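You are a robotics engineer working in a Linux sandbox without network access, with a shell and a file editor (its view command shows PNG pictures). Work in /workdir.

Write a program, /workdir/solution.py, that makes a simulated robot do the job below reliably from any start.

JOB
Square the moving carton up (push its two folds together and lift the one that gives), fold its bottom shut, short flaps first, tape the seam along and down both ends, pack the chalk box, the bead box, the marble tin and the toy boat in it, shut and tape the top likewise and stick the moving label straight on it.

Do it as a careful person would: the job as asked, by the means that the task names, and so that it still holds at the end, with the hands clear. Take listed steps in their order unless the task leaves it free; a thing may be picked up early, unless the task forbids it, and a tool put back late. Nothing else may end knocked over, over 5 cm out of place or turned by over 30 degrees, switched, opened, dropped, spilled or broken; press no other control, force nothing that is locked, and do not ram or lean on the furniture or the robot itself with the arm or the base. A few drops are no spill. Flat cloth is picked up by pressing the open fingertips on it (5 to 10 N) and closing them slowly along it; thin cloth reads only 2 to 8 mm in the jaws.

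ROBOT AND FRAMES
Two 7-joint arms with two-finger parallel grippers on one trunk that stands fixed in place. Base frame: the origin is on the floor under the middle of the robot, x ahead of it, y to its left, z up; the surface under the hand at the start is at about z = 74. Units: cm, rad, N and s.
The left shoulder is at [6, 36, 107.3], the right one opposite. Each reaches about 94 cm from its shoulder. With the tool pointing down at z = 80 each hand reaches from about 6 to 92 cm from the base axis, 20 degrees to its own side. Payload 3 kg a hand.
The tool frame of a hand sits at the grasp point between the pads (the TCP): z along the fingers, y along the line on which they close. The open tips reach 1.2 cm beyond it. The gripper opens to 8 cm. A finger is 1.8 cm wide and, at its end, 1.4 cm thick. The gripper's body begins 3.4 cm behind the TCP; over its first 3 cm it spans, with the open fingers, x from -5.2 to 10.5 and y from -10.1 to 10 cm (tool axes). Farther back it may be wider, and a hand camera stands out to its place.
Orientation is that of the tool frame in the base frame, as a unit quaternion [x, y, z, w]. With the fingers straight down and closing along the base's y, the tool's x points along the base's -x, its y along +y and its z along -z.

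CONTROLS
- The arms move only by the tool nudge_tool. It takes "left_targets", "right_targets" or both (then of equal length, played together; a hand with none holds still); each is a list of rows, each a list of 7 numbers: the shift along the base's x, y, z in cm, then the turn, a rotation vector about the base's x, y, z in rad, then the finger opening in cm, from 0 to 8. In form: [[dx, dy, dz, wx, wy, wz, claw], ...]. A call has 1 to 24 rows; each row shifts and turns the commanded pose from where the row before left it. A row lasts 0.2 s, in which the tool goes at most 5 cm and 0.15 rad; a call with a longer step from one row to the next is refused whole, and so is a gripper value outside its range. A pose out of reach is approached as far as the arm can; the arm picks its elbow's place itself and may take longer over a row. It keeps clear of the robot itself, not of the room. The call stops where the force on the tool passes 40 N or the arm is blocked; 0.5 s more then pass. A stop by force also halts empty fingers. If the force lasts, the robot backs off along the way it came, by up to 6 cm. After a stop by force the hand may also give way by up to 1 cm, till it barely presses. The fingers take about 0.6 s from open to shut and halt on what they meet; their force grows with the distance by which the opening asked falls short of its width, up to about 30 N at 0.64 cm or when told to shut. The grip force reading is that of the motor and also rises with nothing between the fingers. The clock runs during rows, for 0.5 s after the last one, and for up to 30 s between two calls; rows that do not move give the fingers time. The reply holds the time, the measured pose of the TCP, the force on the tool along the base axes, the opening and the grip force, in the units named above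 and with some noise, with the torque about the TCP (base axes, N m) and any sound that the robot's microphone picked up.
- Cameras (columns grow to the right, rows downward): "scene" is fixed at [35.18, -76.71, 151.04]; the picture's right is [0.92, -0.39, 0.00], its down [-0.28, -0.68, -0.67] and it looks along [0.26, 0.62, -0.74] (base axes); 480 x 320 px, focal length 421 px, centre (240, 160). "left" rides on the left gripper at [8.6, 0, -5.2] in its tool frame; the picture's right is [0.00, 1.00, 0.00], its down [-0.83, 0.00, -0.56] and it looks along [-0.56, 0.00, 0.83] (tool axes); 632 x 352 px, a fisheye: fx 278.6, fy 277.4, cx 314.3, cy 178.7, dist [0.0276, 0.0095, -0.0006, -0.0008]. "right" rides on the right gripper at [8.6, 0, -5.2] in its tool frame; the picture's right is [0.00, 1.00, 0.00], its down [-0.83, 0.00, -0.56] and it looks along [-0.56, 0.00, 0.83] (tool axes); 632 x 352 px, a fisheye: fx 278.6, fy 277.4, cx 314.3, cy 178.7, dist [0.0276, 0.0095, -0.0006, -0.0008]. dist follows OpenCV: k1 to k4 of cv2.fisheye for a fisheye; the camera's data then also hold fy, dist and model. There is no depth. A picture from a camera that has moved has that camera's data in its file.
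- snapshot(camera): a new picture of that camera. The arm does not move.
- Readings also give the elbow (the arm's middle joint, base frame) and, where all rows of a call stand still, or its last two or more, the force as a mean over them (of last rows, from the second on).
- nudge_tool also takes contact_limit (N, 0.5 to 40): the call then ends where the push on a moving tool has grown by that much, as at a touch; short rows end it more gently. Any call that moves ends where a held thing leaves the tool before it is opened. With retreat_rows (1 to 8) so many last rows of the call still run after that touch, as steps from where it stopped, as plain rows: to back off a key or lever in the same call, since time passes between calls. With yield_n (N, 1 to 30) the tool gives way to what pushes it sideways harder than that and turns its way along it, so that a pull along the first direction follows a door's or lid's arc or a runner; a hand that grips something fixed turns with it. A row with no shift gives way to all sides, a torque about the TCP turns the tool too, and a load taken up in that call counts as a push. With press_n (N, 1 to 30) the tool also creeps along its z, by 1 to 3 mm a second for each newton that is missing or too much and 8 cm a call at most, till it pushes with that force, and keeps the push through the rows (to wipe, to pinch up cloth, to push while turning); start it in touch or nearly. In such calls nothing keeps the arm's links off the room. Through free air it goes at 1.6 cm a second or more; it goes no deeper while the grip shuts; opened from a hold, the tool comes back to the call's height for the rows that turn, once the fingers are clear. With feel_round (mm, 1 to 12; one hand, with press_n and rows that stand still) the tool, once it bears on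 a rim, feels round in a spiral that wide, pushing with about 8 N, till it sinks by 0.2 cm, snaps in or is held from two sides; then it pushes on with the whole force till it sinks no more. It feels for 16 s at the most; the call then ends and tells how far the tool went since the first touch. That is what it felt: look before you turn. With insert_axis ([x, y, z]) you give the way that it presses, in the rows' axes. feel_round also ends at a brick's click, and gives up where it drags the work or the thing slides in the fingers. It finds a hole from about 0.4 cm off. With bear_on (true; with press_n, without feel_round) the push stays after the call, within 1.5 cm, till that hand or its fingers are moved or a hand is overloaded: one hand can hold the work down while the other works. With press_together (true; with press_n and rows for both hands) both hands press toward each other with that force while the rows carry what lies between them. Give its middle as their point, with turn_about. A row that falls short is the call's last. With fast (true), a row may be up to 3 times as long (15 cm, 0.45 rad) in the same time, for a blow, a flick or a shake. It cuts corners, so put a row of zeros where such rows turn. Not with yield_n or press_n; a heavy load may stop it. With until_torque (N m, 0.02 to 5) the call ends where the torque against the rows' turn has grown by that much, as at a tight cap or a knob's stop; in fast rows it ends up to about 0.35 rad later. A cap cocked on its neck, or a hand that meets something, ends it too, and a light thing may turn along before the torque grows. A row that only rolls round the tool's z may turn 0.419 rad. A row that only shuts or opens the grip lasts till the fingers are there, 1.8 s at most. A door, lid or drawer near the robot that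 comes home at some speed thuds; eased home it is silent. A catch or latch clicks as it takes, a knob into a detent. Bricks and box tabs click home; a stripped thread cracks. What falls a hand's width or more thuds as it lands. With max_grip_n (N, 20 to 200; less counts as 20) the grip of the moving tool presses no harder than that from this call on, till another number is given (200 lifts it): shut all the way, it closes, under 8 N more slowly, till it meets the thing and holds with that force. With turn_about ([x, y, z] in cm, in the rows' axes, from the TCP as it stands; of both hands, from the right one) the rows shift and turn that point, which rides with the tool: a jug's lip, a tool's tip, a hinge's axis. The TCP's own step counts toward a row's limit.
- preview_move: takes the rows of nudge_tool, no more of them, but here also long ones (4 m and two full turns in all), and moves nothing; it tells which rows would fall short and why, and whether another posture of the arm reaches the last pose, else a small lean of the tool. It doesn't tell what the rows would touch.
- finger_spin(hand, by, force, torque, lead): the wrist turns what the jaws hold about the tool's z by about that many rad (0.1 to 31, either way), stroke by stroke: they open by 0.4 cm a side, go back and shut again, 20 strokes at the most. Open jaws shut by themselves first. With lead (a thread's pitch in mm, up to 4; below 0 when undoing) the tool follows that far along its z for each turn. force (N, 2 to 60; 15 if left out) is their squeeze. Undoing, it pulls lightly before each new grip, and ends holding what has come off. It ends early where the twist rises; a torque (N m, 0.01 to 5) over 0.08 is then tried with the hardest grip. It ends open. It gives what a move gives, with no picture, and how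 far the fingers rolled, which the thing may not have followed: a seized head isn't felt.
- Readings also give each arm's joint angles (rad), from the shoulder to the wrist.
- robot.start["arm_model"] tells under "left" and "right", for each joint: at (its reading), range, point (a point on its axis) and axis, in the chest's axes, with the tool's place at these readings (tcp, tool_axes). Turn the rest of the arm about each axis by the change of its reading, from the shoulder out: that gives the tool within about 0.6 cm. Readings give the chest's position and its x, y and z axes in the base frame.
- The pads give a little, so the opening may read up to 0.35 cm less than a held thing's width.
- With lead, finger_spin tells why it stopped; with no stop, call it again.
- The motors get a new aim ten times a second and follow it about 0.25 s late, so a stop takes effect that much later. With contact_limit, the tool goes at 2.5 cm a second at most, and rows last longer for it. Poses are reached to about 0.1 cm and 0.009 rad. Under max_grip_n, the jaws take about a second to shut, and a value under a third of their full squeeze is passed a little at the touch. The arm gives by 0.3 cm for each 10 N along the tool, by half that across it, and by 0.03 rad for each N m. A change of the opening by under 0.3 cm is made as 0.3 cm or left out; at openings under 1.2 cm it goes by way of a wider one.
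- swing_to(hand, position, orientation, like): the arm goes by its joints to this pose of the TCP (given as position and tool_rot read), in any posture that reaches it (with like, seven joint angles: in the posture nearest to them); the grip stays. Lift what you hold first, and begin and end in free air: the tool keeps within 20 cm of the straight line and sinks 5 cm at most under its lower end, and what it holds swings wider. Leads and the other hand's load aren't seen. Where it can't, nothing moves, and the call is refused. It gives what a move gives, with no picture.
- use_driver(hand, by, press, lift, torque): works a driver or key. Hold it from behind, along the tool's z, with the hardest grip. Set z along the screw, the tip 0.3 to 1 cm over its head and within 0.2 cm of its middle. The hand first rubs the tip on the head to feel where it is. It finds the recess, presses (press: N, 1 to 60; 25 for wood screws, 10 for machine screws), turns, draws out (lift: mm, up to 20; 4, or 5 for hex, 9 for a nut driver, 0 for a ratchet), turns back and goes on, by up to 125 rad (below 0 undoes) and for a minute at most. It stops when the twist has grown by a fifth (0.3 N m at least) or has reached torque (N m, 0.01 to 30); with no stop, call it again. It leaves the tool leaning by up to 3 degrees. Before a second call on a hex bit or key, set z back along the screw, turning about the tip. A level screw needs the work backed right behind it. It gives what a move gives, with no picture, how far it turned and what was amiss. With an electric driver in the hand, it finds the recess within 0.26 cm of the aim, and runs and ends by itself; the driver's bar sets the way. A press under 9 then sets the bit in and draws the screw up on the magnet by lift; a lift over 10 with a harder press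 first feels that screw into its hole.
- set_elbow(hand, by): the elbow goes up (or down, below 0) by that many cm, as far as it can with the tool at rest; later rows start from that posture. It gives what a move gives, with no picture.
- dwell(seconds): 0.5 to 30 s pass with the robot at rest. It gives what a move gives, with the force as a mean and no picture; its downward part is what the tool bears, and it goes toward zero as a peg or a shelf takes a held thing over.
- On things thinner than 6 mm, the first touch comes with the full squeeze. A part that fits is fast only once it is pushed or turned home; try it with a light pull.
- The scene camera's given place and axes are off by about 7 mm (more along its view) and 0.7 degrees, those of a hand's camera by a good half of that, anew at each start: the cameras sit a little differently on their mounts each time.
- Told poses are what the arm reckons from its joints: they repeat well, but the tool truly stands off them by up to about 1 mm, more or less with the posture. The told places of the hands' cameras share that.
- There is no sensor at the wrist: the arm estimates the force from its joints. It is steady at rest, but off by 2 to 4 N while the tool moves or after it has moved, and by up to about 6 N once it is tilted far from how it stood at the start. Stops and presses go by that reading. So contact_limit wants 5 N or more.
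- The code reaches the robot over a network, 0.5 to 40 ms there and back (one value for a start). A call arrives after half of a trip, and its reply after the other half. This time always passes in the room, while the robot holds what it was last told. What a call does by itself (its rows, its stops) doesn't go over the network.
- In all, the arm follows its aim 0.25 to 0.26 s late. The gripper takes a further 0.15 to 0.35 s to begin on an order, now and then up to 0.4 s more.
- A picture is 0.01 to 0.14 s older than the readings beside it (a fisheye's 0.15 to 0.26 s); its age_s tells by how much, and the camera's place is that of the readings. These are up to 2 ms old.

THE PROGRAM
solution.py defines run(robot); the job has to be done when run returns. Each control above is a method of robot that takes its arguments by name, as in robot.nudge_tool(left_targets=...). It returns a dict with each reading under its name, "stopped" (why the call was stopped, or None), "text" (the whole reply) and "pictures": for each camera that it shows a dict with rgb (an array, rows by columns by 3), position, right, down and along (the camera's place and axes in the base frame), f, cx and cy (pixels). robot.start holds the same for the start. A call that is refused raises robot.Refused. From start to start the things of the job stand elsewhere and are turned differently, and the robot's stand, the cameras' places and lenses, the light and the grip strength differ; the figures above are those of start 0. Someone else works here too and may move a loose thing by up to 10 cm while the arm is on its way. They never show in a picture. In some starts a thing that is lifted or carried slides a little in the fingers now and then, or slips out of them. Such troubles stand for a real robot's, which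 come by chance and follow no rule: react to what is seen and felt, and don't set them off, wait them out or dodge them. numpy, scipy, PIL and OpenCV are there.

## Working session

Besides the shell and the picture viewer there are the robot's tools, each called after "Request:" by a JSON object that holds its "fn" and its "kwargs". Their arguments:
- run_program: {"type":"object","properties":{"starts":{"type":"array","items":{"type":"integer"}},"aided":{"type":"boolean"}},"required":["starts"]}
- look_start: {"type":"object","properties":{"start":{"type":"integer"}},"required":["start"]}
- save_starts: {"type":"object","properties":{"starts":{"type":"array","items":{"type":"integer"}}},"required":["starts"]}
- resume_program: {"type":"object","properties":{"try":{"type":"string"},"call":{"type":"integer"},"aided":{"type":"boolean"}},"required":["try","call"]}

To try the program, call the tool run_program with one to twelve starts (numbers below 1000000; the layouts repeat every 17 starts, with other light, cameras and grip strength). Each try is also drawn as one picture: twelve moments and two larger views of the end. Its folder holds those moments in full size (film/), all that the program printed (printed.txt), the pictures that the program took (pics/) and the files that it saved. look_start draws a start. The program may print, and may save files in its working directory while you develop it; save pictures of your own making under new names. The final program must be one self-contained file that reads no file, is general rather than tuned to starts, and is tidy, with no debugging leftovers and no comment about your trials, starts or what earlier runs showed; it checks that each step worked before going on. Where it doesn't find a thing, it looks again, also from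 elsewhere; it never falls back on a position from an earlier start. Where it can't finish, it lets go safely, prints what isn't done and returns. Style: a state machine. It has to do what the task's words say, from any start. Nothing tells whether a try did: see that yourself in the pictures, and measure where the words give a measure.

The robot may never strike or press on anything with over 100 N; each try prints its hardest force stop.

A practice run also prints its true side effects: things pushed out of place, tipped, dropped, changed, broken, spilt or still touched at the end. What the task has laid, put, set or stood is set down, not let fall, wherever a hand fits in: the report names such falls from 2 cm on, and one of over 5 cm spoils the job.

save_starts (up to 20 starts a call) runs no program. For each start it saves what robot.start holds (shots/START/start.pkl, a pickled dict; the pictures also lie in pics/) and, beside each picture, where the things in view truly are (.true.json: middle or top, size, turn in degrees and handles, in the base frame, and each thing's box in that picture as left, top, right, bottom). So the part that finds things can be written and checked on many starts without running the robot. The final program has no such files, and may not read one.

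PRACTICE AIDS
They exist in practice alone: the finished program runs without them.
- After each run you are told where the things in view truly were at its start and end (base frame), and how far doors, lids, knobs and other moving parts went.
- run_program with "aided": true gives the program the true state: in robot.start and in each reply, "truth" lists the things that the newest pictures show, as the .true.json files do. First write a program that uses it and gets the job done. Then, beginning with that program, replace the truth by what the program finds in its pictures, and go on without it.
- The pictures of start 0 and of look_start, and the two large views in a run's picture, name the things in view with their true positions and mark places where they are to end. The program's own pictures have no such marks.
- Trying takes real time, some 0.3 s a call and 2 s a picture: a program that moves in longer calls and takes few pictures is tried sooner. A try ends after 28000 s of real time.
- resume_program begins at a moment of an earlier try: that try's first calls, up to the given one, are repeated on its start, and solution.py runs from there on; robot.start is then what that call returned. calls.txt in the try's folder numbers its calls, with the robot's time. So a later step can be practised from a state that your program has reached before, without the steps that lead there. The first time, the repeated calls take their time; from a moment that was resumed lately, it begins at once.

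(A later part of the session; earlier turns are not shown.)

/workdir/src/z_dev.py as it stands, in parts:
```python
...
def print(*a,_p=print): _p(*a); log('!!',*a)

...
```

```bash
cd /workdir && sed -n 1240,1530p solution.py
```

```text
            corners = at.local(at(0, 0, height - CARD) + body @ axes.T)
            fold = CARD * sin(angle) + max(0, *(corners[:, 0] - corners[:, 2] * cos(angle) / sin(angle)))
            right = fold + 22 + 15 * cos(angle) + CARD * sin(angle) + lower * max(0, -cos(angle))
            return (touching(at(squeeze, 0, height), axes, vec(-0.9, 0, 1.2), 5),
                    touching(at(right - squeeze, 0, max(0.4, 0.28 + 15 * sin(angle) - lower)),
                             turn(at.b, 5) @ leaning(-at.a), vec(0.9, 0, 1.2), 5))

        def play(stages, **options):
            arms.move(dict(zip(HANDS, zip(*(poses(*stage) for stage in stages)))), **options)

        def check(least):
            if min(-SIDE[hand] * arms.force(hand) @ start.a for hand in HANDS) < least:
                raise Trouble("a finger missed its fold")

        seat = self.shear if self.shear > 9 else 2
        beside, widest = poses(seat, -0.65, 3 * (seat > 2)), poses(104, 0, 2.4, 1)
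        arms.enter({hand: [raised(beside[i], 14 * UP), beside[i], poses(55, 0, 2.4, 1)[i], widest[i]]
                    for i, hand in enumerate(HANDS)}, 86)
        arms.move({hand: [raised(pose, z * UP) for z in (3, 1.5)] for hand, pose in zip(HANDS, beside)})
        if seat == 2:
            play([(2, -0.65), (2, 0)], step=0.3)
            play([(2, 1.1), (5, 1.1)], step=0.13)
            check(10)
            play([(10, 0.8), (15, 0.55), (25, 0.35), (35, 0.2), (44, 0.1),
                  (35, 0), (25, 0), (14, -0.3), (12, -0.8)], step=0.8)
            seat = 12
        play([(seat, -0.8, 3), (seat, 0.3, 3), (seat + 8, 0.3, 2.6)], step=0.4)
        play([(angle, 0.15, 2.4, np.interp(angle, [seat + 18, 52 + seat / 4], [0, 1]))
              for angle in steps(seat + 13, 75, 6)], step=0.9)
        play([(angle, 0.2, 2.4, 1) for angle in (80, 85, 90, 95, 100, 104)], step=0.6, hold=6)
        play([(angle, 0, 2.4, 1) for angle in range(100, 49, -10)] + [(44, -0.3, 2.4, 1)], step=1.5)
        self.fold = start.moved(a=0.8 * aside, b=ahead)
        arms.move({hand: [raised(arms.aim[hand], 14 * UP)] for hand in HANDS}, strict=False)
        return "check_flat"

    def pinches(self, hand):
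        return self.arms.claw[hand] == 0 and 0.12 < self.arms.opening(hand) < 0.7

    def pinch(self, hands):
        self.arms.grip({hand: 0 for hand in hands})
        if not all(map(self.pinches, hands)):
            raise Trouble("there is no flap between the fingers")

    def stand_up(self):
        """Takes the upper bottom flap and sets the carton on its top flaps."""
        arms, tube, work, shear = self.arms, self.fold, self.work, self.shear
        crease = tube(11 + 15 * cos(shear) - PINCH, -WALL / 2, CARD * 1.5 + 15 * sin(shear))
        upright = shear + 10.5                          # relieved of their weight, the walls open farther
        end = work(PINCH - 7.5 * cos(upright), -7.675 * sin(upright), self.rim - 0.1)
        swing = wrap(work.yaw + 180 - tube.yaw)

        def holding(point, pitch, yaw=0.0, back=0.0, opening=0):
            tilt = turn(UP, yaw) @ turn(tube.a, -pitch)
            return point - (5.8 + back) * tilt @ tube.b, tilt @ turn(UP, -12) @ tool(tube.b, -tube.a), opening

        pitch = np.interp(shear, [25, 42], [22, 10])
        above = vec(0, -np.clip(crease[1], 0, 7), 12)   # no nearer to the left shoulder than the elbow allows
        reach = [holding(crease + shift, pitch, 0, back, 5) for shift, back in ((above, 5), (0, 5), (0, 0))]
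        lift = [holding(crease + 4 * UP, pitch + 10), holding(0.7 * crease + 0.3 * end + 9 * UP, 40),
                holding(end + 6 * UP, 70, swing / 3), holding(end + 3 * UP, 92, swing)]
        self.box, self.shear, self.flaps = work, upright, np.zeros(4)
        arms.enter({RIGHT: [(work(-24, 6, 38), leaning(-work.a))], LEFT: reach + lift})
        arms.move({LEFT: reach[1:2]}, step=3)
        self.eyes.confirm("carton", [LEFT], lying_carton, "card", (*tube.values, shear), [2])
        arms.move({LEFT: reach[2:]}, step=3)
        self.pinch([LEFT])
        arms.move({LEFT: lift}, step=3, angle=0.12)
        arms.move({LEFT: [holding(end + 0.15 * UP, 90, swing)]}, step=1)
        self.pinch([LEFT])
        return "square"

    def find_carton(self):
        """After a mishap in standing it up, the carton may stand or lie."""
        with suppress(Trouble):
            self.see_box(HANDS, [(-24, 0), (0,)] * 2, (50, 90))
            return "square"
        return "check_flat"

    def square(self):
        """Holds both long flaps, shears the walls past square and back, and bends these flaps outward."""
        arms, hold, free = self.arms, {hand: PINCH for hand in HANDS}, [h for h in HANDS if not self.pinches(h)]
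        nearer = np.clip(np.linalg.norm((self.work() - SHOULDER * MIRROR[LEFT])[:2]) - 67, 0, 7)

        def pinching(hand, box, shear, bend=0.0, opening=0):
            side = SIDE[hand]
            crease = box(side * (hold[hand] - 7.5 * cos(shear)), -side * 7.675 * sin(shear), self.rim - 0.1)
            tilt = turn(box.a, side * bend)
            return crease + 5.8 * tilt @ UP, tilt @ leaning(side * box.a, 12), opening

        def both(stages):
            return {hand: [pinching(hand, self.work.moved(a=nearer * bend / 55), shear, bend) for shear, bend in stages]
                    for hand in HANDS}

        arms.enter({hand: [raised(pinching(hand, self.box, self.shear, 0, 5), 12 * UP + 6 * SIDE[hand] * self.box.a),
                           *both([(70, 0), (90, 55)])[hand]] for hand in free})
        guesses = [(*self.box.values, self.shear + more, *self.flaps) for more in (0, 5)]
        box, shear, _ = self.eyes.box(free, True, guesses)
        if LEFT not in free:
            hold[LEFT] = box.local(arms.pose(LEFT)[0])[0] + 7.5 * cos(shear)
        take = {hand: pinching(hand, box, shear, -self.flaps[1 + SIDE[hand]], 5) for hand in free}
        arms.move({hand: [raised(take[hand], 6 * UP + 1.2 * SIDE[hand] * box.a), take[hand]] for hand in free}, step=3)
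        self.pinch(free)
        past = 136 + (shear > 70) * (90 - shear) / 3 if shear < 90 else 50
        arms.move(both([(s, 0) for s in [*steps(shear, past, 8), past, past, *steps(past, 90, 8)]]), step=2)
        arms.move(both([(90, bend) for bend in (15, 30, 45, 55, 55, 40, 20)]), strict=False)
        arms.grip({hand: 5 for hand in HANDS})
        self.box, self.shear, self.flaps = self.work.moved(a=nearer * 20 / 55), 90, vec(-24, 0, -24, 0)
        arms.move({hand: [withdrawn(arms.aim[hand], 5), self.over_box(hand)] for hand in HANDS}, strict=False)
        return "check_open"

    def check_open(self):
        """Looks how the upper flaps stand, and picks the step that they call for."""
        self.see_box(HANDS, [(-24 if self.bottom_up else -65, 0, *FOLDED)] * 4)
        long, short = self.flaps[::2], self.flaps[1::2]
        if self.bottom_up and max(self.flaps) < 20 and abs(self.shear - 90) > 2 + 2 * self.visits["square"]:
            return "square"
        self.done(SQUARING)
        leeway = 2 if self.visits["fold_long"] or self.visits["spread"] > 2 else 4.5
        if min(short) > -20 and not self.box.near(self.work, leeway, 10) and self.visits["put_back"] < 3:
            return "put_back"
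        if self.toys and not self.bottom_up:
            return "spread" if max(self.flaps) > -40 else "take_toy"
        if min(short) < 30:
            return "spread" if max(long) > 10 else "fold_short"
        return "fold_long"

    def crease(self, flap, along=0.0, height=0.0):
        """A point on a flap's crease, and the way outward from there."""
        half, way = FLAPS[flap]
        outward = heading(self.box.yaw + way)
        return self.box(along, 0, self.rim + height) + half * outward, outward

    def fold_short(self):
        arms, flap = self.arms, {LEFT: 3, RIGHT: 1}

        def at(angle, out=0.0, up=0.0):
            poses, reach = {}, np.interp(angle, [0, 130], [6.3, 5])
            for hand in HANDS:
                crease, outward = self.crease(flap[hand], 0, up - 0.1)
                poses[hand] = folding(crease + out * outward, outward, angle, reach)
            return poses

        first = min(0, *self.flaps[1::2]) - 3
        fold = [at(angle) for angle in [*steps(first, 130, 9), 130, *steps(130, 70, 15)]]
        arms.enter(together([at(first, 2, 7), *fold]))
        arms.move(together([at(first, 2, 3)]))
        self.confirm_box(HANDS)
        arms.move(together([at(first, 2), *fold]), step=1.5)
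        arms.move(together([at(70, 5, 10)]))
        self.flaps[1::2] = FOLDED[1]
        return "check_open"

    def clamp(self, height, roll):
        arms, self.stage = self.arms, vec(*self.box.values, height, roll)
        near = together([clamping(self.stage, *apart) for apart in ((-2.5, 16), (-3, 3), (-0.8, 0))])
        arms.enter(near)
        arms.move({hand: near[hand][1:2] for hand in HANDS})
        self.confirm_box(HANDS)
        arms.move({hand: near[hand][2:] for hand in HANDS}, hold=2)
        free = arms.force(LEFT) - arms.force(RIGHT)
        for self.squeeze in (0.35, 0.5, 0.65, 0.8):
            arms.move(together([clamping(self.stage, self.squeeze)]), step=0.15, hold=2)
            if (arms.force(LEFT) - arms.force(RIGHT) - free) @ self.box.a / 2 > 11:
                return
        raise Trouble("the carton is not between the hands")

    def carry(self, place, height, roll=180):
        """Moves the clamped carton in small steps, which keep the hands equally far apart."""
        first, self.stage = self.stage, vec(*place.values, height, roll)
        way = np.linspace(first, self.stage, int(max(np.abs(self.stage - first) / (1.2, 1.2, 2.5, 1.2, 4))) + 2)
        self.arms.move(together([clamping(stage, self.squeeze) for stage in way[1:]]))

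    def put_back(self):
        """Returns a carton that has been moved to the place where the arms can tape it."""
        self.clamp(CLAMPED[self.bottom_up], 180)
        self.carry(self.box, CLAMPED[self.bottom_up] + 3)
        return "set_down"

    def set_down(self):
        """With the left elbow up, its wrist stays clear of the joints' ends on the way down."""
        arms, self.box = self.arms, self.work
        arms.call("set_elbow", hand=LEFT, by=20)
        for lift in (3, 0.8):
            self.carry(self.box, CLAMPED[self.bottom_up] + lift)
        arms.move(together([clamping(self.stage, squeeze, -0.8) for squeeze in (self.squeeze, -0.5)]), step=0.2)
        arms.move(together([clamping(self.stage, *apart) for apart in ((-3, 2), (-6, 19))]), strict=False)
        return "check_open"

    def straddling(self, height, aside=0.0):
        """The left hand's pose with a finger on each long flap."""
        box = self.box
        return touching(box(8, aside, self.rim + CARD + height), leaning(box.a, 25), vec(0.9, 0, 1.2), 8)

    def fold_long(self):
        """The right hand holds the short flaps till the first long flap covers them; the left ends up holding all."""
        arms, box = self.arms, self.box
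        flap = {LEFT: 2, RIGHT: 0}
        first = {hand: min(0, self.flaps[flap[hand]]) - 3 for hand in HANDS}

        def at(hand, angle):
            return folding(*self.crease(flap[hand], 6.5 * SIDE[hand]), angle,
                           np.interp(angle, [0, 60, 100], [6.9, 6, 5.6]), np.interp(angle, [0, 60], [0, 28]))

        def beside(hand, height):
            return raised(at(hand, first[hand]), height * UP - 2 * SIDE[hand] * box.b)

        def holding(height):
            covered = self.flaps[flap[RIGHT]] > 10
            return beside(RIGHT, height) if covered else (box(0, 4.3, self.rim + 1.2 + height), leaning(box.b), 8)

        arms.enter({LEFT: [beside(LEFT, 7), at(LEFT, 0), at(LEFT, 92)], RIGHT: [holding(14), at(RIGHT, 92)]})
        arms.move({LEFT: [beside(LEFT, 3)], RIGHT: [holding(5)]})
        self.confirm_box(HANDS)
        arms.move({LEFT: [beside(LEFT, 0)], RIGHT: [holding(-0.5)]}, step=1.2)
        arms.move({LEFT: [at(LEFT, angle) for angle in steps(first[LEFT], 65, 9)]}, step=1.2)
        arms.move({RIGHT: [raised(arms.aim[RIGHT], 4 * UP + 1.5 * box.b), raised(holding(10), 4 * box.b),
                           beside(RIGHT, 8), beside(RIGHT, 0)]}, step=3)
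        arms.move({LEFT: [at(LEFT, angle) for angle in steps(65, 94, 9)]}, step=1.2)
        arms.move({RIGHT: [at(RIGHT, angle) for angle in steps(first[RIGHT], 94, 9)]}, step=1.2, hold=2)
        arms.move({LEFT: [raised(arms.aim[LEFT], 4 * UP - 2 * box.b),
                          raised(arms.aim[LEFT], 13 * UP - 4 * box.b + 8 * box.a)]}, step=2.5)
        return "hold_shut"

    def hold_shut(self):
        arms, self.flaps, self.taped = self.arms, vec(*SHUT), False
        arms.enter({LEFT: [self.straddling(13, -1.5), self.straddling(0)]}, TABLE + self.rim + 9)
        arms.move({LEFT: [self.straddling(7.5, -1.5)]})
        arms.move({LEFT: [self.straddling(3, -1.5), self.straddling(1)]}, step=1)
        arms.move({LEFT: [self.straddling(-0.4)]}, step=0.3, hold=1)
        self.holding_down = arms.pose(LEFT)[0]
        arms.move({RIGHT: [raised(arms.aim[RIGHT], 3 * UP), raised(arms.aim[RIGHT], 12 * UP - 6 * self.box.a)]},
                  strict=False)
        if not self.see_box([RIGHT], [(-24, 90), (90,)] * 2, leeway=3) or min(self.flaps) < 60:
            raise Trouble("the flaps are not held shut")
        return "take_gun"

    def take_gun(self):
        arms, eyes = self.arms, self.eyes
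        if arms.load:
            return "return_gun"

        def grip(place, height=0.0):
            return (*compose(place.pose(eyes.gun_height(place) + height), GUN_GRIP), 7)

        gun = self.gun or Place(eyes.boards["brown"].x - 5, eyes.boards["brown"].y + 5, 0)
        if arms.lost is not None:
            gun = Place(*arms.lost[:2], gun.yaw)
        arms.enter({RIGHT: [grip(gun, 24), grip(gun)]})
        gun = eyes.gun(gun, 26)
        arms.enter({RIGHT: [grip(gun, 24), grip(gun)]})
        posture = arms.joints(RIGHT)
        arms.move({RIGHT: [withdrawn(grip(gun), 9)]})
        gun = eyes.gun(gun, 20)
        arms.move({RIGHT: [withdrawn(grip(gun), 9), withdrawn(grip(gun), 5)]})
        arms.move({RIGHT: [grip(gun)]}, step=0.5, contact_limit=12)
        eyes.confirm("tape gun", [RIGHT], partial(level, GUN, eyes.gun_height(gun)), "red", gun.values)
        arms.grip({RIGHT: 0}, hold=3)
        if not 1.6 < arms.opening(RIGHT) < 2.8:
            raise Trouble("the tape gun's handle is not between the fingers")
        self.held = eyes.gun_in_hand(lying=True)
        self.gun = gun if arms.lost is None else self.gun
        arms.load, arms.lost = RIGHT, None
        arms.move({RIGHT: [grip(gun, height)[:2] for height in (1, 4)]}, step=3)
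        arms.glide(RIGHT, [grip(gun, height)[:2] for height in (13, 24)], posture)
        return "return_gun" if self.taped else "aim_gun"

    def rolling(self, a, z, tilt):
        """The right hand's pose with the roller over the seam, parallel to the end walls, and the handle tilted."""
        box = self.box
        axes = turn(UP, self.shear - 90) @ turn(box.b, tilt) @ np.column_stack([-UP, -box.a, box.b])
        return compose((box(a, 0, self.rim + CARD + z) - axes @ ROLLER, axes), inverse(self.held))

    def seam_postures(self):
        """The right arm's postures before the first wall and where the roller comes down on the top."""
        lead, rest = (dense([self.rolling(*stage) for stage in stages], 2.5, 0.1) for stages in (
            [*BEFORE_WALL, *((-12.3, *stage) for stage in UP_WALL), *OVER_EDGE],
            [*((a, 1, tilt) for a, tilt in ALONG_SEAM), *ROUND_EDGE, (12.3, -TAB, 77), (12.4, -TAB, 30)]))
        path = joint_path(RIGHT, lead + rest)
        if path is None:
            raise Trouble("the right arm cannot follow the seam")
        return path[0], path[len(lead) - 1]

    def aim_gun(self):
        """Any stop of the right hand on its way to the gun has made the left one give way, so that bears down anew."""
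        self.arms.move({LEFT: [raised(self.arms.aim[LEFT], self.holding_down - self.arms.pose(LEFT)[0])]}, step=0.3)
        self.arms.route(RIGHT, self.seam_postures()[0], max(92, TABLE + self.rim + 4.3), GUN_POINTS)
        self.held = self.eyes.gun_in_hand()
        self.arms.move({RIGHT: [self.rolling(*stage) for stage in BEFORE_WALL[1:]]}, step=3, hold=3)
        return "tape"

    def tape(self):
```

```bash
cd /workdir && sed -n 1530,1790p solution.py
```

```text
    def tape(self):
        """One strip up the first end, along the seam and down the other end, while the left hand holds the carton.

        Once the tape has stuck there is no way back, so a move that ends early does not end the strip.
        """
        arms, box, posture, self.taped = self.arms, self.box, self.seam_postures()[1], True

        def roll(stages, step=2.0):
            arms.move({RIGHT: [self.rolling(*stage) for stage in stages]}, step, 0.08, 2, False)

        def pressing(b, height):
            return touching(box(6, b, self.rim + CARD + height), leaning(-box.b, 28), vec(0.9, 0, 1.2), 6)

        a = BEFORE_WALL[-1][0] + arms.feel(RIGHT, box.a, 5.2, 2.25) + 0.15
        roll([(a, *stage) for stage in UP_WALL], 0.6)
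        arms.glide(RIGHT, [self.rolling(*stage) for stage in OVER_EDGE], posture)
        z = 2 - arms.feel(RIGHT, -UP, 8.5, 2)
        roll([(a, z, tilt) for a, tilt in ALONG_SEAM[:2]], 1)
        arms.move({LEFT: [self.straddling(4), raised(self.straddling(4), 4 * box.a - 5 * box.b),
                          raised(pressing(-11, 3), 2 * box.a)]})
        roll([(a, z, tilt) for a, tilt in ALONG_SEAM[2:]], 1)
        roll(ROUND_EDGE)
        arms.move({LEFT: [pressing(-6.7, 2), pressing(-6.7, 1)]}, strict=False)
        free = [arms.force(LEFT)]
        arms.move({LEFT: [pressing(-6.7, -0.6)]}, step=0.3, hold=2, strict=False)
        arms.feel(LEFT, -UP, 7, 0.5, free)
        a, free = ROUND_EDGE[-1][0], [arms.force(RIGHT)]
        for most, z in ((2, -2.4), (0.75, -3.4), (0.5, -TAB)):
            a -= arms.feel(RIGHT, -box.a, 4, most, free)
            roll([(a, z, 77)], 0.6)
        roll([(a + 0.4, -TAB, tilt) for tilt in (60, 45, 35, 28)])
        roll([(a + 4, -TAB, 28)], 1.5)
        arms.move({LEFT: [pressing(-8, 4), raised(pressing(-20, 10), 14 * box.a)],
                   RIGHT: [self.rolling(a + 4, z, 28) for z in (-TAB, 8)]}, strict=False)
        arms.move({RIGHT: [self.rolling(0, 9, 10)]}, strict=False)
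        return "return_gun"

    def return_gun(self):
        arms = self.arms

        def above(height):
            return compose(self.gun.pose(self.eyes.gun_height(self.gun) + height), inverse(self.held))

        arms.enter({RIGHT: [above(22), above(0)]}, TABLE + self.rim + 4, GUN_POINTS)
        posture = arms.joints(RIGHT)
        with suppress(Trouble):
            self.held = self.eyes.gun_in_hand()
        arms.move({RIGHT: [above(3)]}, step=3)
        arms.move({RIGHT: [above(0.05)]}, step=0.4, strict=False, contact_limit=12)
        arms.load = None
        arms.grip({RIGHT: 7})
        arms.move({RIGHT: [withdrawn(arms.aim[RIGHT], 6)]})
        arms.glide(RIGHT, [above(15), above(24)], posture)
        gun = self.eyes.gun(self.gun, 20)
        if not gun.near(self.gun, 3, 15):
            arms.lost = gun()
            raise Trouble("the tape gun is not back in its place")
        return "check_seam" if self.taped else "take_gun"

    def check_seam(self):
        """A strip that falls short gets another one over it, twice at most."""
        self.see_box(HANDS, [(42, 90), (90,)] * 2)
        bare = self.eyes.untaped(self.box, self.rim + CARD)
        if not bare:
            self.done(BOTTOM if self.bottom_up else TOP)
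        else:
            print("No tape is seen on the carton's " + " and ".join(bare))
            if min(self.flaps) < 60:
                return "check_open"
            if self.visits["tape"] < 3:
                return "hold_shut"
            self.visits.clear()
        return "turn_over" if self.bottom_up else "take_label"

    def turn_over(self):
        """Rolls the carton over in the air."""
        aloft = Place(self.work.x + 6, self.work.y, 90)
        self.clamp(10.6, 0)
        for stage in ((self.box, 15.6, 0), (aloft, 21, 0), (aloft, 21, 180)):
            self.carry(*stage)
        self.bottom_up, self.flaps, self.taped = False, np.zeros(4), False
        return "set_down"

    def spread(self):
        """Bends two opposite flaps outward, so that the hand fits in; going together, they keep the carton still."""
        arms, long = self.arms, max(self.flaps[::2]) > -40
        flap = {LEFT: 2, RIGHT: 0} if long else {LEFT: 3, RIGHT: 1}

        def at(angle, height=0.0):
            return {hand: spreading(*self.crease(flap[hand], 7 * long, height), angle,
                                    np.interp(angle, [0, 90, 130], [5.6, 5, 4.2]), np.interp(angle, [0, 90], [22, 10]))
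                    for hand in HANDS}

        first, last = -18 - np.clip(max(self.flaps[list(flap.values())]), 0, 40), 76 if self.bottom_up else 125
        bend, leave = [at(angle) for angle in steps(first, last, 9)], [at(last - 35), at(last - 70), at(last - 85, 9)]
        arms.enter(together([at(first, 9), *bend, *leave]))
        arms.move(together([at(first, 4)]), step=3)
        self.confirm_box(HANDS)
        arms.move(together(bend), step=1.3, hold=1)
        arms.move(together(leave), step=2.5)
        self.flaps[list(flap.values())] = -24 if self.bottom_up else -65
        return "check_open"

    def in_slot(self, toy, height=0.0):
        a, b, z, roll, lean = toy.slot
        return self.box(a, b, z + height), turn(self.box.b, -roll) @ leaning(-self.box.b, -lean)

    def holds(self, toy):
        return abs(self.arms.opening(LEFT) + 0.15 - toy.size[1]) < 0.5

    def take_toy(self):
        arms, eyes, toy = self.arms, self.eyes, self.toys[0]
        around = eyes.boards["yellow"] if arms.lost is None or self.visits["take_toy"] > 4 else Place(*arms.lost[:2], 0)
        arms.enter({RIGHT: [(self.box(-27, 0, 27), leaning(-self.box.a, 12), 0)],
                    LEFT: [(around(0, 0, 32) - 2 * Y, leaning(Y, -26), 8)]})
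        place = eyes.toy(toy, around, 30)

        def over(height, way):
            return (way(0, 0, eyes.floor(way) + toy.grip + height), leaning(way.a, -toy.slot[4]),
                    min(8, toy.size[1] + 2))

        def plan(way):
            return [over(12, way), over(0, way), over(19, way), self.in_slot(toy, 17), self.in_slot(toy)]

        oblong = toy.size[0] > toy.size[1]
        ways = [Place(place.x, place.y, yaw) for yaw in ((place.yaw, place.yaw + 180) if oblong else (45, 90, 135))]
        way = max(ways, key=lambda way: min(0.4, best_ease(LEFT, plan(way))) - abs(wrap(way.yaw - 45)) / 1000)
        arms.enter({LEFT: plan(way)}, 88)
        place = eyes.toy(toy, place, 16)
        way = place.facing(way.yaw, 180 if oblong else 1)
        arms.move({LEFT: [over(9, way), over(4.5, way)]}, step=3)
        arms.move({LEFT: [over(0, way)]}, step=0.5, contact_limit=12)
        eyes.confirm_toy(toy, place)
        arms.grip({LEFT: 0}, hold=2)
        if not self.holds(toy):
            raise Trouble("the %s is not between the fingers" % toy.name)
        arms.load, arms.lost, self.toy_place = LEFT, None, over(0, way)[:2]
        arms.move({LEFT: [raised(self.toy_place, height * UP) for height in (2, 19)]}, step=3)
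        return "pack_toy"

    def pack_toy(self):
        arms, toy = self.arms, self.toys[0]
        arms.enter({LEFT: [self.in_slot(toy, 17), self.in_slot(toy)]}, 90)
        self.box, self.shear, self.flaps = self.eyes.box(HANDS, False, [(*self.box.values, self.shear, *self.flaps)])
        arms.move({LEFT: [self.in_slot(toy, 12), self.in_slot(toy, 8)]}, step=2.5)
        self.confirm_box([RIGHT])
        if arms.move({LEFT: [self.in_slot(toy, 2)]}, step=0.5, strict=False, contact_limit=10):
            arms.move({LEFT: [self.in_slot(toy)]}, step=0.15, strict=False, contact_limit=6)
        if self.box.local(arms.pose(LEFT)[0])[2] > self.rim - 2:
            raise Trouble("the %s does not go into the carton" % toy.name)
        arms.load = None
        arms.grip({LEFT: toy.size[1] + 0.7}, hold=2)
        arms.move({LEFT: [self.in_slot(toy, 4), self.in_slot(toy, 17)]}, step=2)
        return "check_toy"

    def check_toy(self):
        arms, toy = self.arms, self.toys[0]
        if arms.load and self.holds(toy):
            return "pack_toy"
        arms.load = None
        arms.enter({LEFT: [(self.box(0, 0, 21), leaning(-self.box.b, -22), 8)]})
        if self.eyes.packed(toy, self.box):
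            self.done(PACKING + self.toys.pop(0).name)
            arms.lost = None
        return "take_toy" if self.toys else "check_open"

    def nipping(self, place, a, z, pitch, opening=0.0):
        """The right hand's pose with one finger over and one under the label, their tips at a place."""
        return (*compose((place(a, 0, z), turn(UP, place.yaw) @ turn(Y, pitch)), inverse(self.held)), opening)

    def take_label(self):
        """Nips the end that stands out from the feeder, and peels the label off."""
        arms, brown, self.held = self.arms, self.eyes.boards["brown"], inverse(LABEL_GRIP)
        if arms.load:
            return "stick_label"
        guess = Place(brown.x + 7, brown.y - 8, 0)
        arms.enter({RIGHT: [(guess(-8, 0, FEEDER + 9), leaning(X, -35), 4)]})
        label = self.eyes.label(RIGHT, guess, FEEDER)
        near = [self.nipping(label, NIP - back, FEEDER + z, 46, 4) for back, z in ((7, 7), (4, 0.8), (0, 0.8))]
        peel = [self.nipping(label, NIP + 0.45 * s, FEEDER + 0.8 + 0.83 * s, 46 + s) for s in (2, 6, 11, 16)]
        arms.enter({RIGHT: near + peel}, TABLE + FEEDER + 4)
        arms.move({RIGHT: near[1:2]}, step=1.5)
        self.eyes.confirm("label", [RIGHT], partial(level, LABEL, FEEDER), "label", label.values)
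        arms.move({RIGHT: near[2:]}, step=1.5, hold=1)
        arms.grip({RIGHT: 0}, hold=2)
        arms.load = RIGHT
        arms.move({RIGHT: peel + [raised(peel[-1], 6 * UP)]}, step=0.6)
        return "stick_label"

    def dabbing(self, spot, a, height, lean=0.0, opening=3.6):
        edge = vec(0.9 * (lean > 0), 0, 1.2)
        return touching(spot(a, 0, self.rim + CARD + height), leaning(spot.a, lean), edge, opening)

    def stick_label(self):
        """Lays the free end on a long flap; the left hand holds it there while the right one slides out."""
        arms, top = self.arms, self.rim + CARD
        self.see_box([LEFT])
        spot = self.box.moved(b=3.4)

        def laying(slope, height=0.0, back=0.0, opening=0):
            length = np.interp(slope, [10, 50], [9.45, 9.55])
            return self.nipping(spot, 5.7 - length * cos(slope) - back, top + length * sin(slope) + height,
                                np.interp(slope, [10, 50], [47, 41]), opening)

        arms.enter({LEFT: [self.dabbing(spot, 12, 11, 20), self.dabbing(spot, 4, 0, 33)],
                    RIGHT: [laying(50, 9), laying(50), laying(11), laying(11, 8, 8)]}, TABLE + top + 14)
        arms.move({RIGHT: [laying(50, 3)]}, step=3, hold=3)
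        try:
            self.held = self.eyes.label_in_hand()
        except Trouble:
            arms.load = arms.load if self.visits["stick_label"] < 3 else None
            raise
        self.confirm_box([LEFT])
        arms.move({RIGHT: [laying(50, 1.5), *map(laying, steps(50, 12, 8))]}, step=0.6)
        arms.move({LEFT: [self.dabbing(spot, 6, 3, 33), self.dabbing(spot, 4, 1, 33)]}, step=2)
        arms.move({LEFT: [self.dabbing(spot, 4, -0.3, 33)]}, step=0.25, hold=2)
        arms.load = None
        arms.grip({RIGHT: 1.3}, hold=2)
        arms.move({RIGHT: [laying(12, 0, 3.5, 1.3), laying(12, 2, 5.5, 1.3)]}, step=0.4, strict=False)
        arms.move({RIGHT: [laying(12, 14, 12, 1.3)], LEFT: [self.dabbing(spot, 4, 3, 33)]}, step=2, strict=False)
        return "press_label"

    def press_label(self):
        self.see_box(HANDS)
        arms, spot = self.arms, self.box.moved(b=3.4)
        arms.enter({LEFT: [self.dabbing(spot, a, height) for a, height in ((4.7, 12), (4.7, 0), (-4.7, 0))],
                    RIGHT: [raised(self.over_box(RIGHT), -14 * spot.a)]})
        arms.move({LEFT: [self.dabbing(spot, 4.7, 2)]})
        for a in np.linspace(4.7, -4.7, 7):
            arms.move({LEFT: [self.dabbing(spot, a, height) for height in (1, 0.6, 0.3, 0, -0.3, -0.3, -0.3, -0.3, 1)]})
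        arms.move({LEFT: [self.dabbing(spot, -4, 8)]})
        return "check_label"

    def check_label(self):
        if not self.see_box(HANDS):
            return "press_label"
        if not self.eyes.label(LEFT, self.box, self.rim + CARD).near(self.box.moved(b=3.4), 3, 7):
            print("The label does not lie straight on the top")
            return "give_up"
        self.done(LABELLING)
        return "give_up" if self.todo else None

    def give_up(self):
        """Sets down what is carried, lifts the hands clear and tells what is left."""
        arms = self.arms
        with suppress(Trouble, arms.robot.Refused):
            if arms.load == RIGHT and arms.opening(RIGHT) > 1:
                self.return_gun()
            elif arms.load == LEFT:
                arms.enter({LEFT: [raised(self.toy_place, 19 * UP), self.toy_place]})
                arms.move({LEFT: [self.toy_place]}, step=0.5, strict=False, contact_limit=8)
                arms.load = None
        self.draw_back(HANDS)
        print("Not done: " + ", ".join(self.todo))
        return None


def run(robot):
    job, state = Job(robot), "survey"
    while state:
        state = job.step(state)
```

```bash
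cd /workdir && python3 -c "
import cv2,numpy as np
a=cv2.imread('runs/088_start1013/film/11_742s.png'); print(a.shape)
h,w=a.shape[:2]
c=a[0:int(h*.6),int(w*.5):int(w*.92)]
cv2.imwrite('tmp/leaf.png',cv2.resize(c,None,fx=900/c.shape[1],fy=900/c.shape[1],interpolation=cv2.INTER_CUBIC))
"; ls tmp/*.png | head -50
```

```text
(400, 640, 3)
tmp/a.png
tmp/b.png
tmp/lay.png
tmp/leaf.png
tmp/m1.png
tmp/m2.png
tmp/m3.png
tmp/s0_left.png
tmp/s0_right.png
tmp/s0_scene.png
```

View /workdir/tmp/leaf.png

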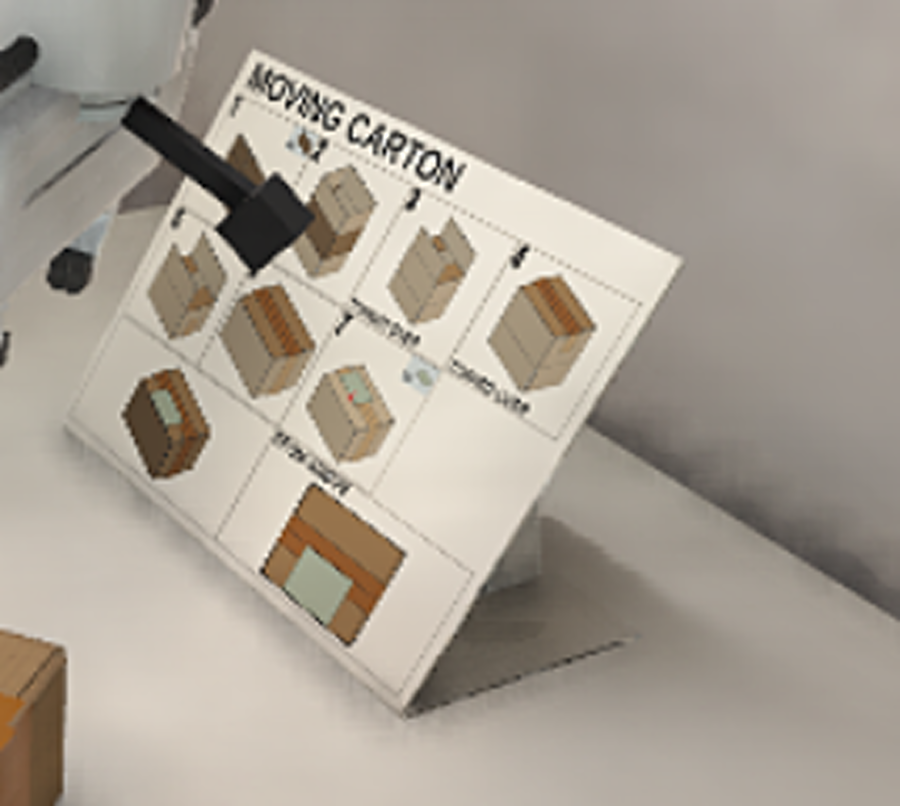

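Request:
{"fn": "run_program", "kwargs": {"starts": [1024,1025,1026,1027,1028,52731,118204,264953,390017,577340,731862,905449]}}

```text
start 1024: the program ran to its end; ended at 721 s after 552 calls; force stops 0; side effects: none; picture: runs/089_start1024/film.png
truly, at the start (base frame, cm): moving carton middle [56.8, 9.7, 74.2], turned -86.0 degrees; chalk box middle [46.0, 53.0, 76.4], turned -101.0 degrees; moving carton inside top [52.3, 9.4, 81.8], turned -86.0 degrees; bead box middle [51.9, 31.0, 76.8], turned -101.0 degrees; marble tin middle [52.8, 41.2, 76.8], turned 172.0 degrees; toy boat middle [43.7, 37.6, 77.0], turned -102.0 degrees; moving label middle [66.0, -41.4, 82.6], turned -87.0 degrees; moving carton back top flap middle [66.8, -4.6, 75.1], turned to 0.0 degrees (shut 90.0, open 0.0); moving carton back wall middle [57.9, -5.2, 75.1], turned to 178.0 degrees (shut 90.0, open 0.0); moving carton front top flap middle [65.7, 10.4, 74.2], turned to 0.0 degrees (shut 90.0, open 0.0); moving carton back bottom flap middle [49.1, -5.9, 75.1], turned to 0.0 degrees (shut 90.0, open 0.0); moving carton left top flap middle [65.0, 13.8, 74.8], turned to 0.0 degrees (shut 90.0, open 0.0); moving carton left wall middle [56.5, 13.2, 74.8], turned to 2.0 degrees (shut 90.0, open 0.0); moving carton front bottom flap middle [47.9, 9.0, 74.2], turned to 0.0 degrees (shut 90.0, open 0.0); red tape gun middle [58.0, -25.5, 78.0], turned 3.0 degrees; moving carton left bottom flap middle [48.1, 12.6, 74.8], turned to 0.0 degrees (shut 90.0, open 0.0)
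truly, at the end (base frame, cm): moving carton middle [64.3, 2.8, 79.2], turned -52.0 degrees; moving label middle [55.9, -4.4, 84.5], turned 38.0 degrees; moving carton left top flap middle [54.0, 3.8, 83.9], turned to 89.7 degrees (shut 90.0, open 0.0); moving carton right top flap middle [62.8, -8.1, 83.9], turned to 89.7 degrees (shut 90.0, open 0.0); moving carton front top flap middle [61.3, 0.4, 84.3], turned to 90.0 degrees (shut 90.0, open 0.0); moving carton back top flap middle [55.6, -4.8, 84.3], turned to 90.0 degrees (shut 90.0, open 0.0); moving carton left wall middle [51.6, 6.7, 79.2], turned to 87.6 degrees (shut 90.0, open 0.0); moving carton right wall middle [65.2, -11.0, 79.2], turned to 87.6 degrees (shut 90.0, open 0.0); moving carton back wall middle [52.5, -7.1, 79.2], turned to 92.4 degrees (shut 90.0, open 0.0); red tape gun middle [57.6, -25.3, 78.0], turned 3.0 degrees; small brown play board middle [58.6, -34.0, 74.5], turned -87.0 degrees; label feeder middle [68.6, -41.2, 78.8], turned -87.0 degrees; moving carton leaflet middle [95.7, 3.6, 87.3], turned -88.0 degrees
truly, parts that move: moving carton back top flap turns from 90 (shut) to 0 (open) degrees: 0 at the start, -127.6 to 90.2 on the way, 90 at the end; moving carton back wall turns from 90 (shut) to 0 (open) degrees: 178 at the start, 76.4 to 178 on the way, 92.4 at the end; moving carton front top flap turns from 90 (shut) to 0 (open) degrees: 0 at the start, -124.2 to 90.2 on the way, 90 at the end; moving carton back bottom flap turns from 90 (shut) to 0 (open) degrees: 0 at the start, -25.6 to 90.1 on the way, 90 at the end; moving carton left top flap turns from 90 (shut) to 0 (open) degrees: 0 at the start, -123.4 to 92.5 on the way, 89.7 at the end; moving carton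 left wall turns from 90 (shut) to 0 (open) degrees: 2 at the start, 2 to 103.6 on the way, 87.6 at the end; moving carton front bottom flap turns from 90 (shut) to 0 (open) degrees: 0 at the start, -24.1 to 90.1 on the way, 90 at the end; moving carton left bottom flap turns from 90 (shut) to 0 (open) degrees: 0 at the start, -0.8 to 92 on the way, 89.7 at the end

start 1025: the program ran to its end; ended at 750 s after 590 calls; force stops 0; side effects: none; picture: runs/089_start1025/film.png
truly, at the start (base frame, cm): moving carton middle [53.4, -5.2, 74.2], turned -92.0 degrees; chalk box middle [66.5, 39.9, 76.4], turned 172.0 degrees; moving carton inside top [48.9, -5.1, 81.8], turned -92.0 degrees; bead box middle [44.7, 33.2, 76.8], turned 172.0 degrees; marble tin middle [54.9, 32.6, 76.8], turned 85.0 degrees; toy boat middle [51.0, 41.6, 77.0], turned 171.0 degrees; moving label middle [63.4, -58.9, 82.6], turned -91.0 degrees; moving carton back top flap middle [61.8, -20.5, 75.1], turned to 0.0 degrees (shut 90.0, open 0.0); moving carton front top flap middle [62.2, -5.5, 74.2], turned to 0.0 degrees (shut 90.0, open 0.0); moving carton back wall middle [52.9, -20.2, 75.1], turned to 178.0 degrees (shut 90.0, open 0.0); moving carton left top flap middle [62.0, -2.0, 74.8], turned to 0.0 degrees (shut 90.0, open 0.0); moving carton left wall middle [53.5, -1.7, 74.8], turned to 2.0 degrees (shut 90.0, open 0.0); moving carton right wall middle [52.8, -23.7, 74.4], turned to 2.0 degrees (shut 90.0, open 0.0); moving carton back bottom flap middle [44.0, -20.0, 75.1], turned to 0.0 degrees (shut 90.0, open 0.0); moving carton front bottom flap middle [44.5, -5.0, 74.2], turned to 0.0 degrees (shut 90.0, open 0.0); moving carton left bottom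 flap middle [45.0, -1.5, 74.8], turned to 0.0 degrees (shut 90.0, open 0.0)
truly, at the end (base frame, cm): moving carton middle [64.7, -4.9, 79.2], turned -58.0 degrees; moving label middle [55.7, -10.9, 84.5], turned 31.0 degrees; moving carton right top flap middle [62.1, -15.5, 83.9], turned to 89.9 degrees (shut 90.0, open 0.0); moving carton left top flap middle [54.6, -2.8, 83.9], turned to 89.9 degrees (shut 90.0, open 0.0); moving carton back top flap middle [55.2, -11.5, 84.3], turned to 90.1 degrees (shut 90.0, open 0.0); moving carton front top flap middle [61.5, -6.9, 84.3], turned to 90.2 degrees (shut 90.0, open 0.0); moving carton right wall middle [64.2, -18.7, 79.2], turned to 87.5 degrees (shut 90.0, open 0.0); moving carton left wall middle [52.5, 0.3, 79.2], turned to 87.5 degrees (shut 90.0, open 0.0); moving carton back wall middle [52.0, -13.5, 79.2], turned to 92.5 degrees (shut 90.0, open 0.0); red tape gun middle [56.7, -42.9, 78.0], turned -1.0 degrees; moving carton leaflet middle [97.2, -5.1, 87.3], turned -78.0 degrees; small yellow play board middle [56.1, 31.1, 74.5], turned 85.0 degrees
truly, parts that move: moving carton back top flap turns from 90 (shut) to 0 (open) degrees: 0 at the start, -126.3 to 90.3 on the way, 90.1 at the end; moving carton front top flap turns from 90 (shut) to 0 (open) degrees: 0 at the start, -124.6 to 90.3 on the way, 90.2 at the end; moving carton back wall turns from 90 (shut) to 0 (open) degrees: 178 at the start, 81.1 to 178 on the way, 92.5 at the end; moving carton left top flap turns from 90 (shut) to 0 (open) degrees: 0 at the start, -123.2 to 92.4 on the way, 89.9 at the end; moving carton left wall turns from 90 (shut) to 0 (open) degrees: 2 at the start, 2 to 98.9 on the way, 87.5 at the end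; moving carton right wall turns from 90 (shut) to 0 (open) degrees: 2 at the start, 2 to 98.9 on the way, 87.5 at the end; moving carton back bottom flap turns from 90 (shut) to 0 (open) degrees: 0 at the start, -28.1 to 90.3 on the way, 90 at the end; moving carton front bottom flap turns from 90 (shut) to 0 (open) degrees: 0 at the start, -27.4 to 90.3 on the way, 90 at the end
In take_toy: what was held has slipped out
In take_toy: the marble tin is no longer where it was

start 1026: the program ran to its end; ended at 745 s after 570 calls; force stops 0; side effects: none; picture: runs/089_start1026/film.png
truly, at the start (base frame, cm): moving carton middle [63.3, 2.5, 74.2], turned -69.0 degrees; chalk box middle [57.5, 22.3, 76.4], turned -3.0 degrees; moving carton inside top [59.1, 0.8, 81.8], turned -69.0 degrees; bead box middle [78.5, 31.0, 76.8], turned -3.0 degrees; marble tin middle [68.3, 30.6, 76.8], turned -90.0 degrees; toy boat middle [73.1, 22.0, 77.0], turned -4.0 degrees; moving label middle [74.2, -50.4, 82.6], turned -92.0 degrees; moving carton back bottom flap middle [60.5, -14.7, 75.1], turned to 0.0 degrees (shut 90.0, open 0.0); moving carton back wall middle [68.7, -11.5, 75.1], turned to 178.0 degrees (shut 90.0, open 0.0); red tape gun middle [67.6, -33.8, 78.0], turned -2.0 degrees; moving carton left bottom flap middle [54.1, 2.6, 74.8], turned to 0.0 degrees (shut 90.0, open 0.0); small yellow play board middle [67.0, 32.0, 74.5], turned -90.0 degrees; moving carton left wall middle [62.0, 5.7, 74.8], turned to 2.0 degrees (shut 90.0, open 0.0); moving carton back top flap middle [77.0, -8.3, 75.1], turned to 0.0 degrees (shut 90.0, open 0.0); moving carton left top flap middle [69.9, 8.8, 74.8], turned to 0.0 degrees (shut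 90.0, open 0.0); moving carton front bottom flap middle [55.0, -0.8, 74.2], turned to 0.0 degrees (shut 90.0, open 0.0)
truly, at the end (base frame, cm): moving carton middle [64.1, -3.7, 79.2], turned -58.0 degrees; moving label middle [55.1, -10.0, 84.5], turned 32.0 degrees; moving carton right top flap middle [61.6, -14.4, 83.9], turned to 89.8 degrees (shut 90.0, open 0.0); moving carton left top flap middle [54.0, -1.8, 83.9], turned to 89.8 degrees (shut 90.0, open 0.0); moving carton front top flap middle [60.9, -5.7, 84.3], turned to 90.2 degrees (shut 90.0, open 0.0); moving carton back top flap middle [54.7, -10.4, 84.3], turned to 90.1 degrees (shut 90.0, open 0.0); moving carton right wall middle [63.8, -17.5, 79.2], turned to 87.5 degrees (shut 90.0, open 0.0); moving carton left wall middle [51.8, 1.4, 79.2], turned to 87.5 degrees (shut 90.0, open 0.0); moving carton back wall middle [51.5, -12.5, 79.2], turned to 92.5 degrees (shut 90.0, open 0.0); red tape gun middle [67.3, -33.8, 78.0], turned -2.0 degrees; small brown play board middle [67.7, -42.3, 74.5], turned -92.0 degrees
truly, parts that move: moving carton back bottom flap turns from 90 (shut) to 0 (open) degrees: 0 at the start, -28.4 to 90.3 on the way, 90 at the end; moving carton back wall turns from 90 (shut) to 0 (open) degrees: 178 at the start, 84.6 to 178 on the way, 92.5 at the end; moving carton left bottom flap turns from 90 (shut) to 0 (open) degrees: 0 at the start, -0.8 to 96.6 on the way, 89.7 at the end; moving carton left wall turns from 90 (shut) to 0 (open) degrees: 2 at the start, 2 to 95.4 on the way, 87.5 at the end; moving carton back top flap turns from 90 (shut) to 0 (open) degrees: 0 at the start, -126.5 to 90.3 on the way, 90.1 at the end; moving carton left top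 flap turns from 90 (shut) to 0 (open) degrees: 0 at the start, -122 to 91.2 on the way, 89.8 at the end; moving carton front bottom flap turns from 90 (shut) to 0 (open) degrees: 0 at the start, -27.8 to 90.3 on the way, 90 at the end; moving carton front top flap turns from 90 (shut) to 0 (open) degrees: 0 at the start, -122.6 to 90.3 on the way, 90.2 at the end

start 1027: the program ran to its end; ended at 735 s after 557 calls; force stops 0; side effects: none; picture: runs/089_start1027/film.png
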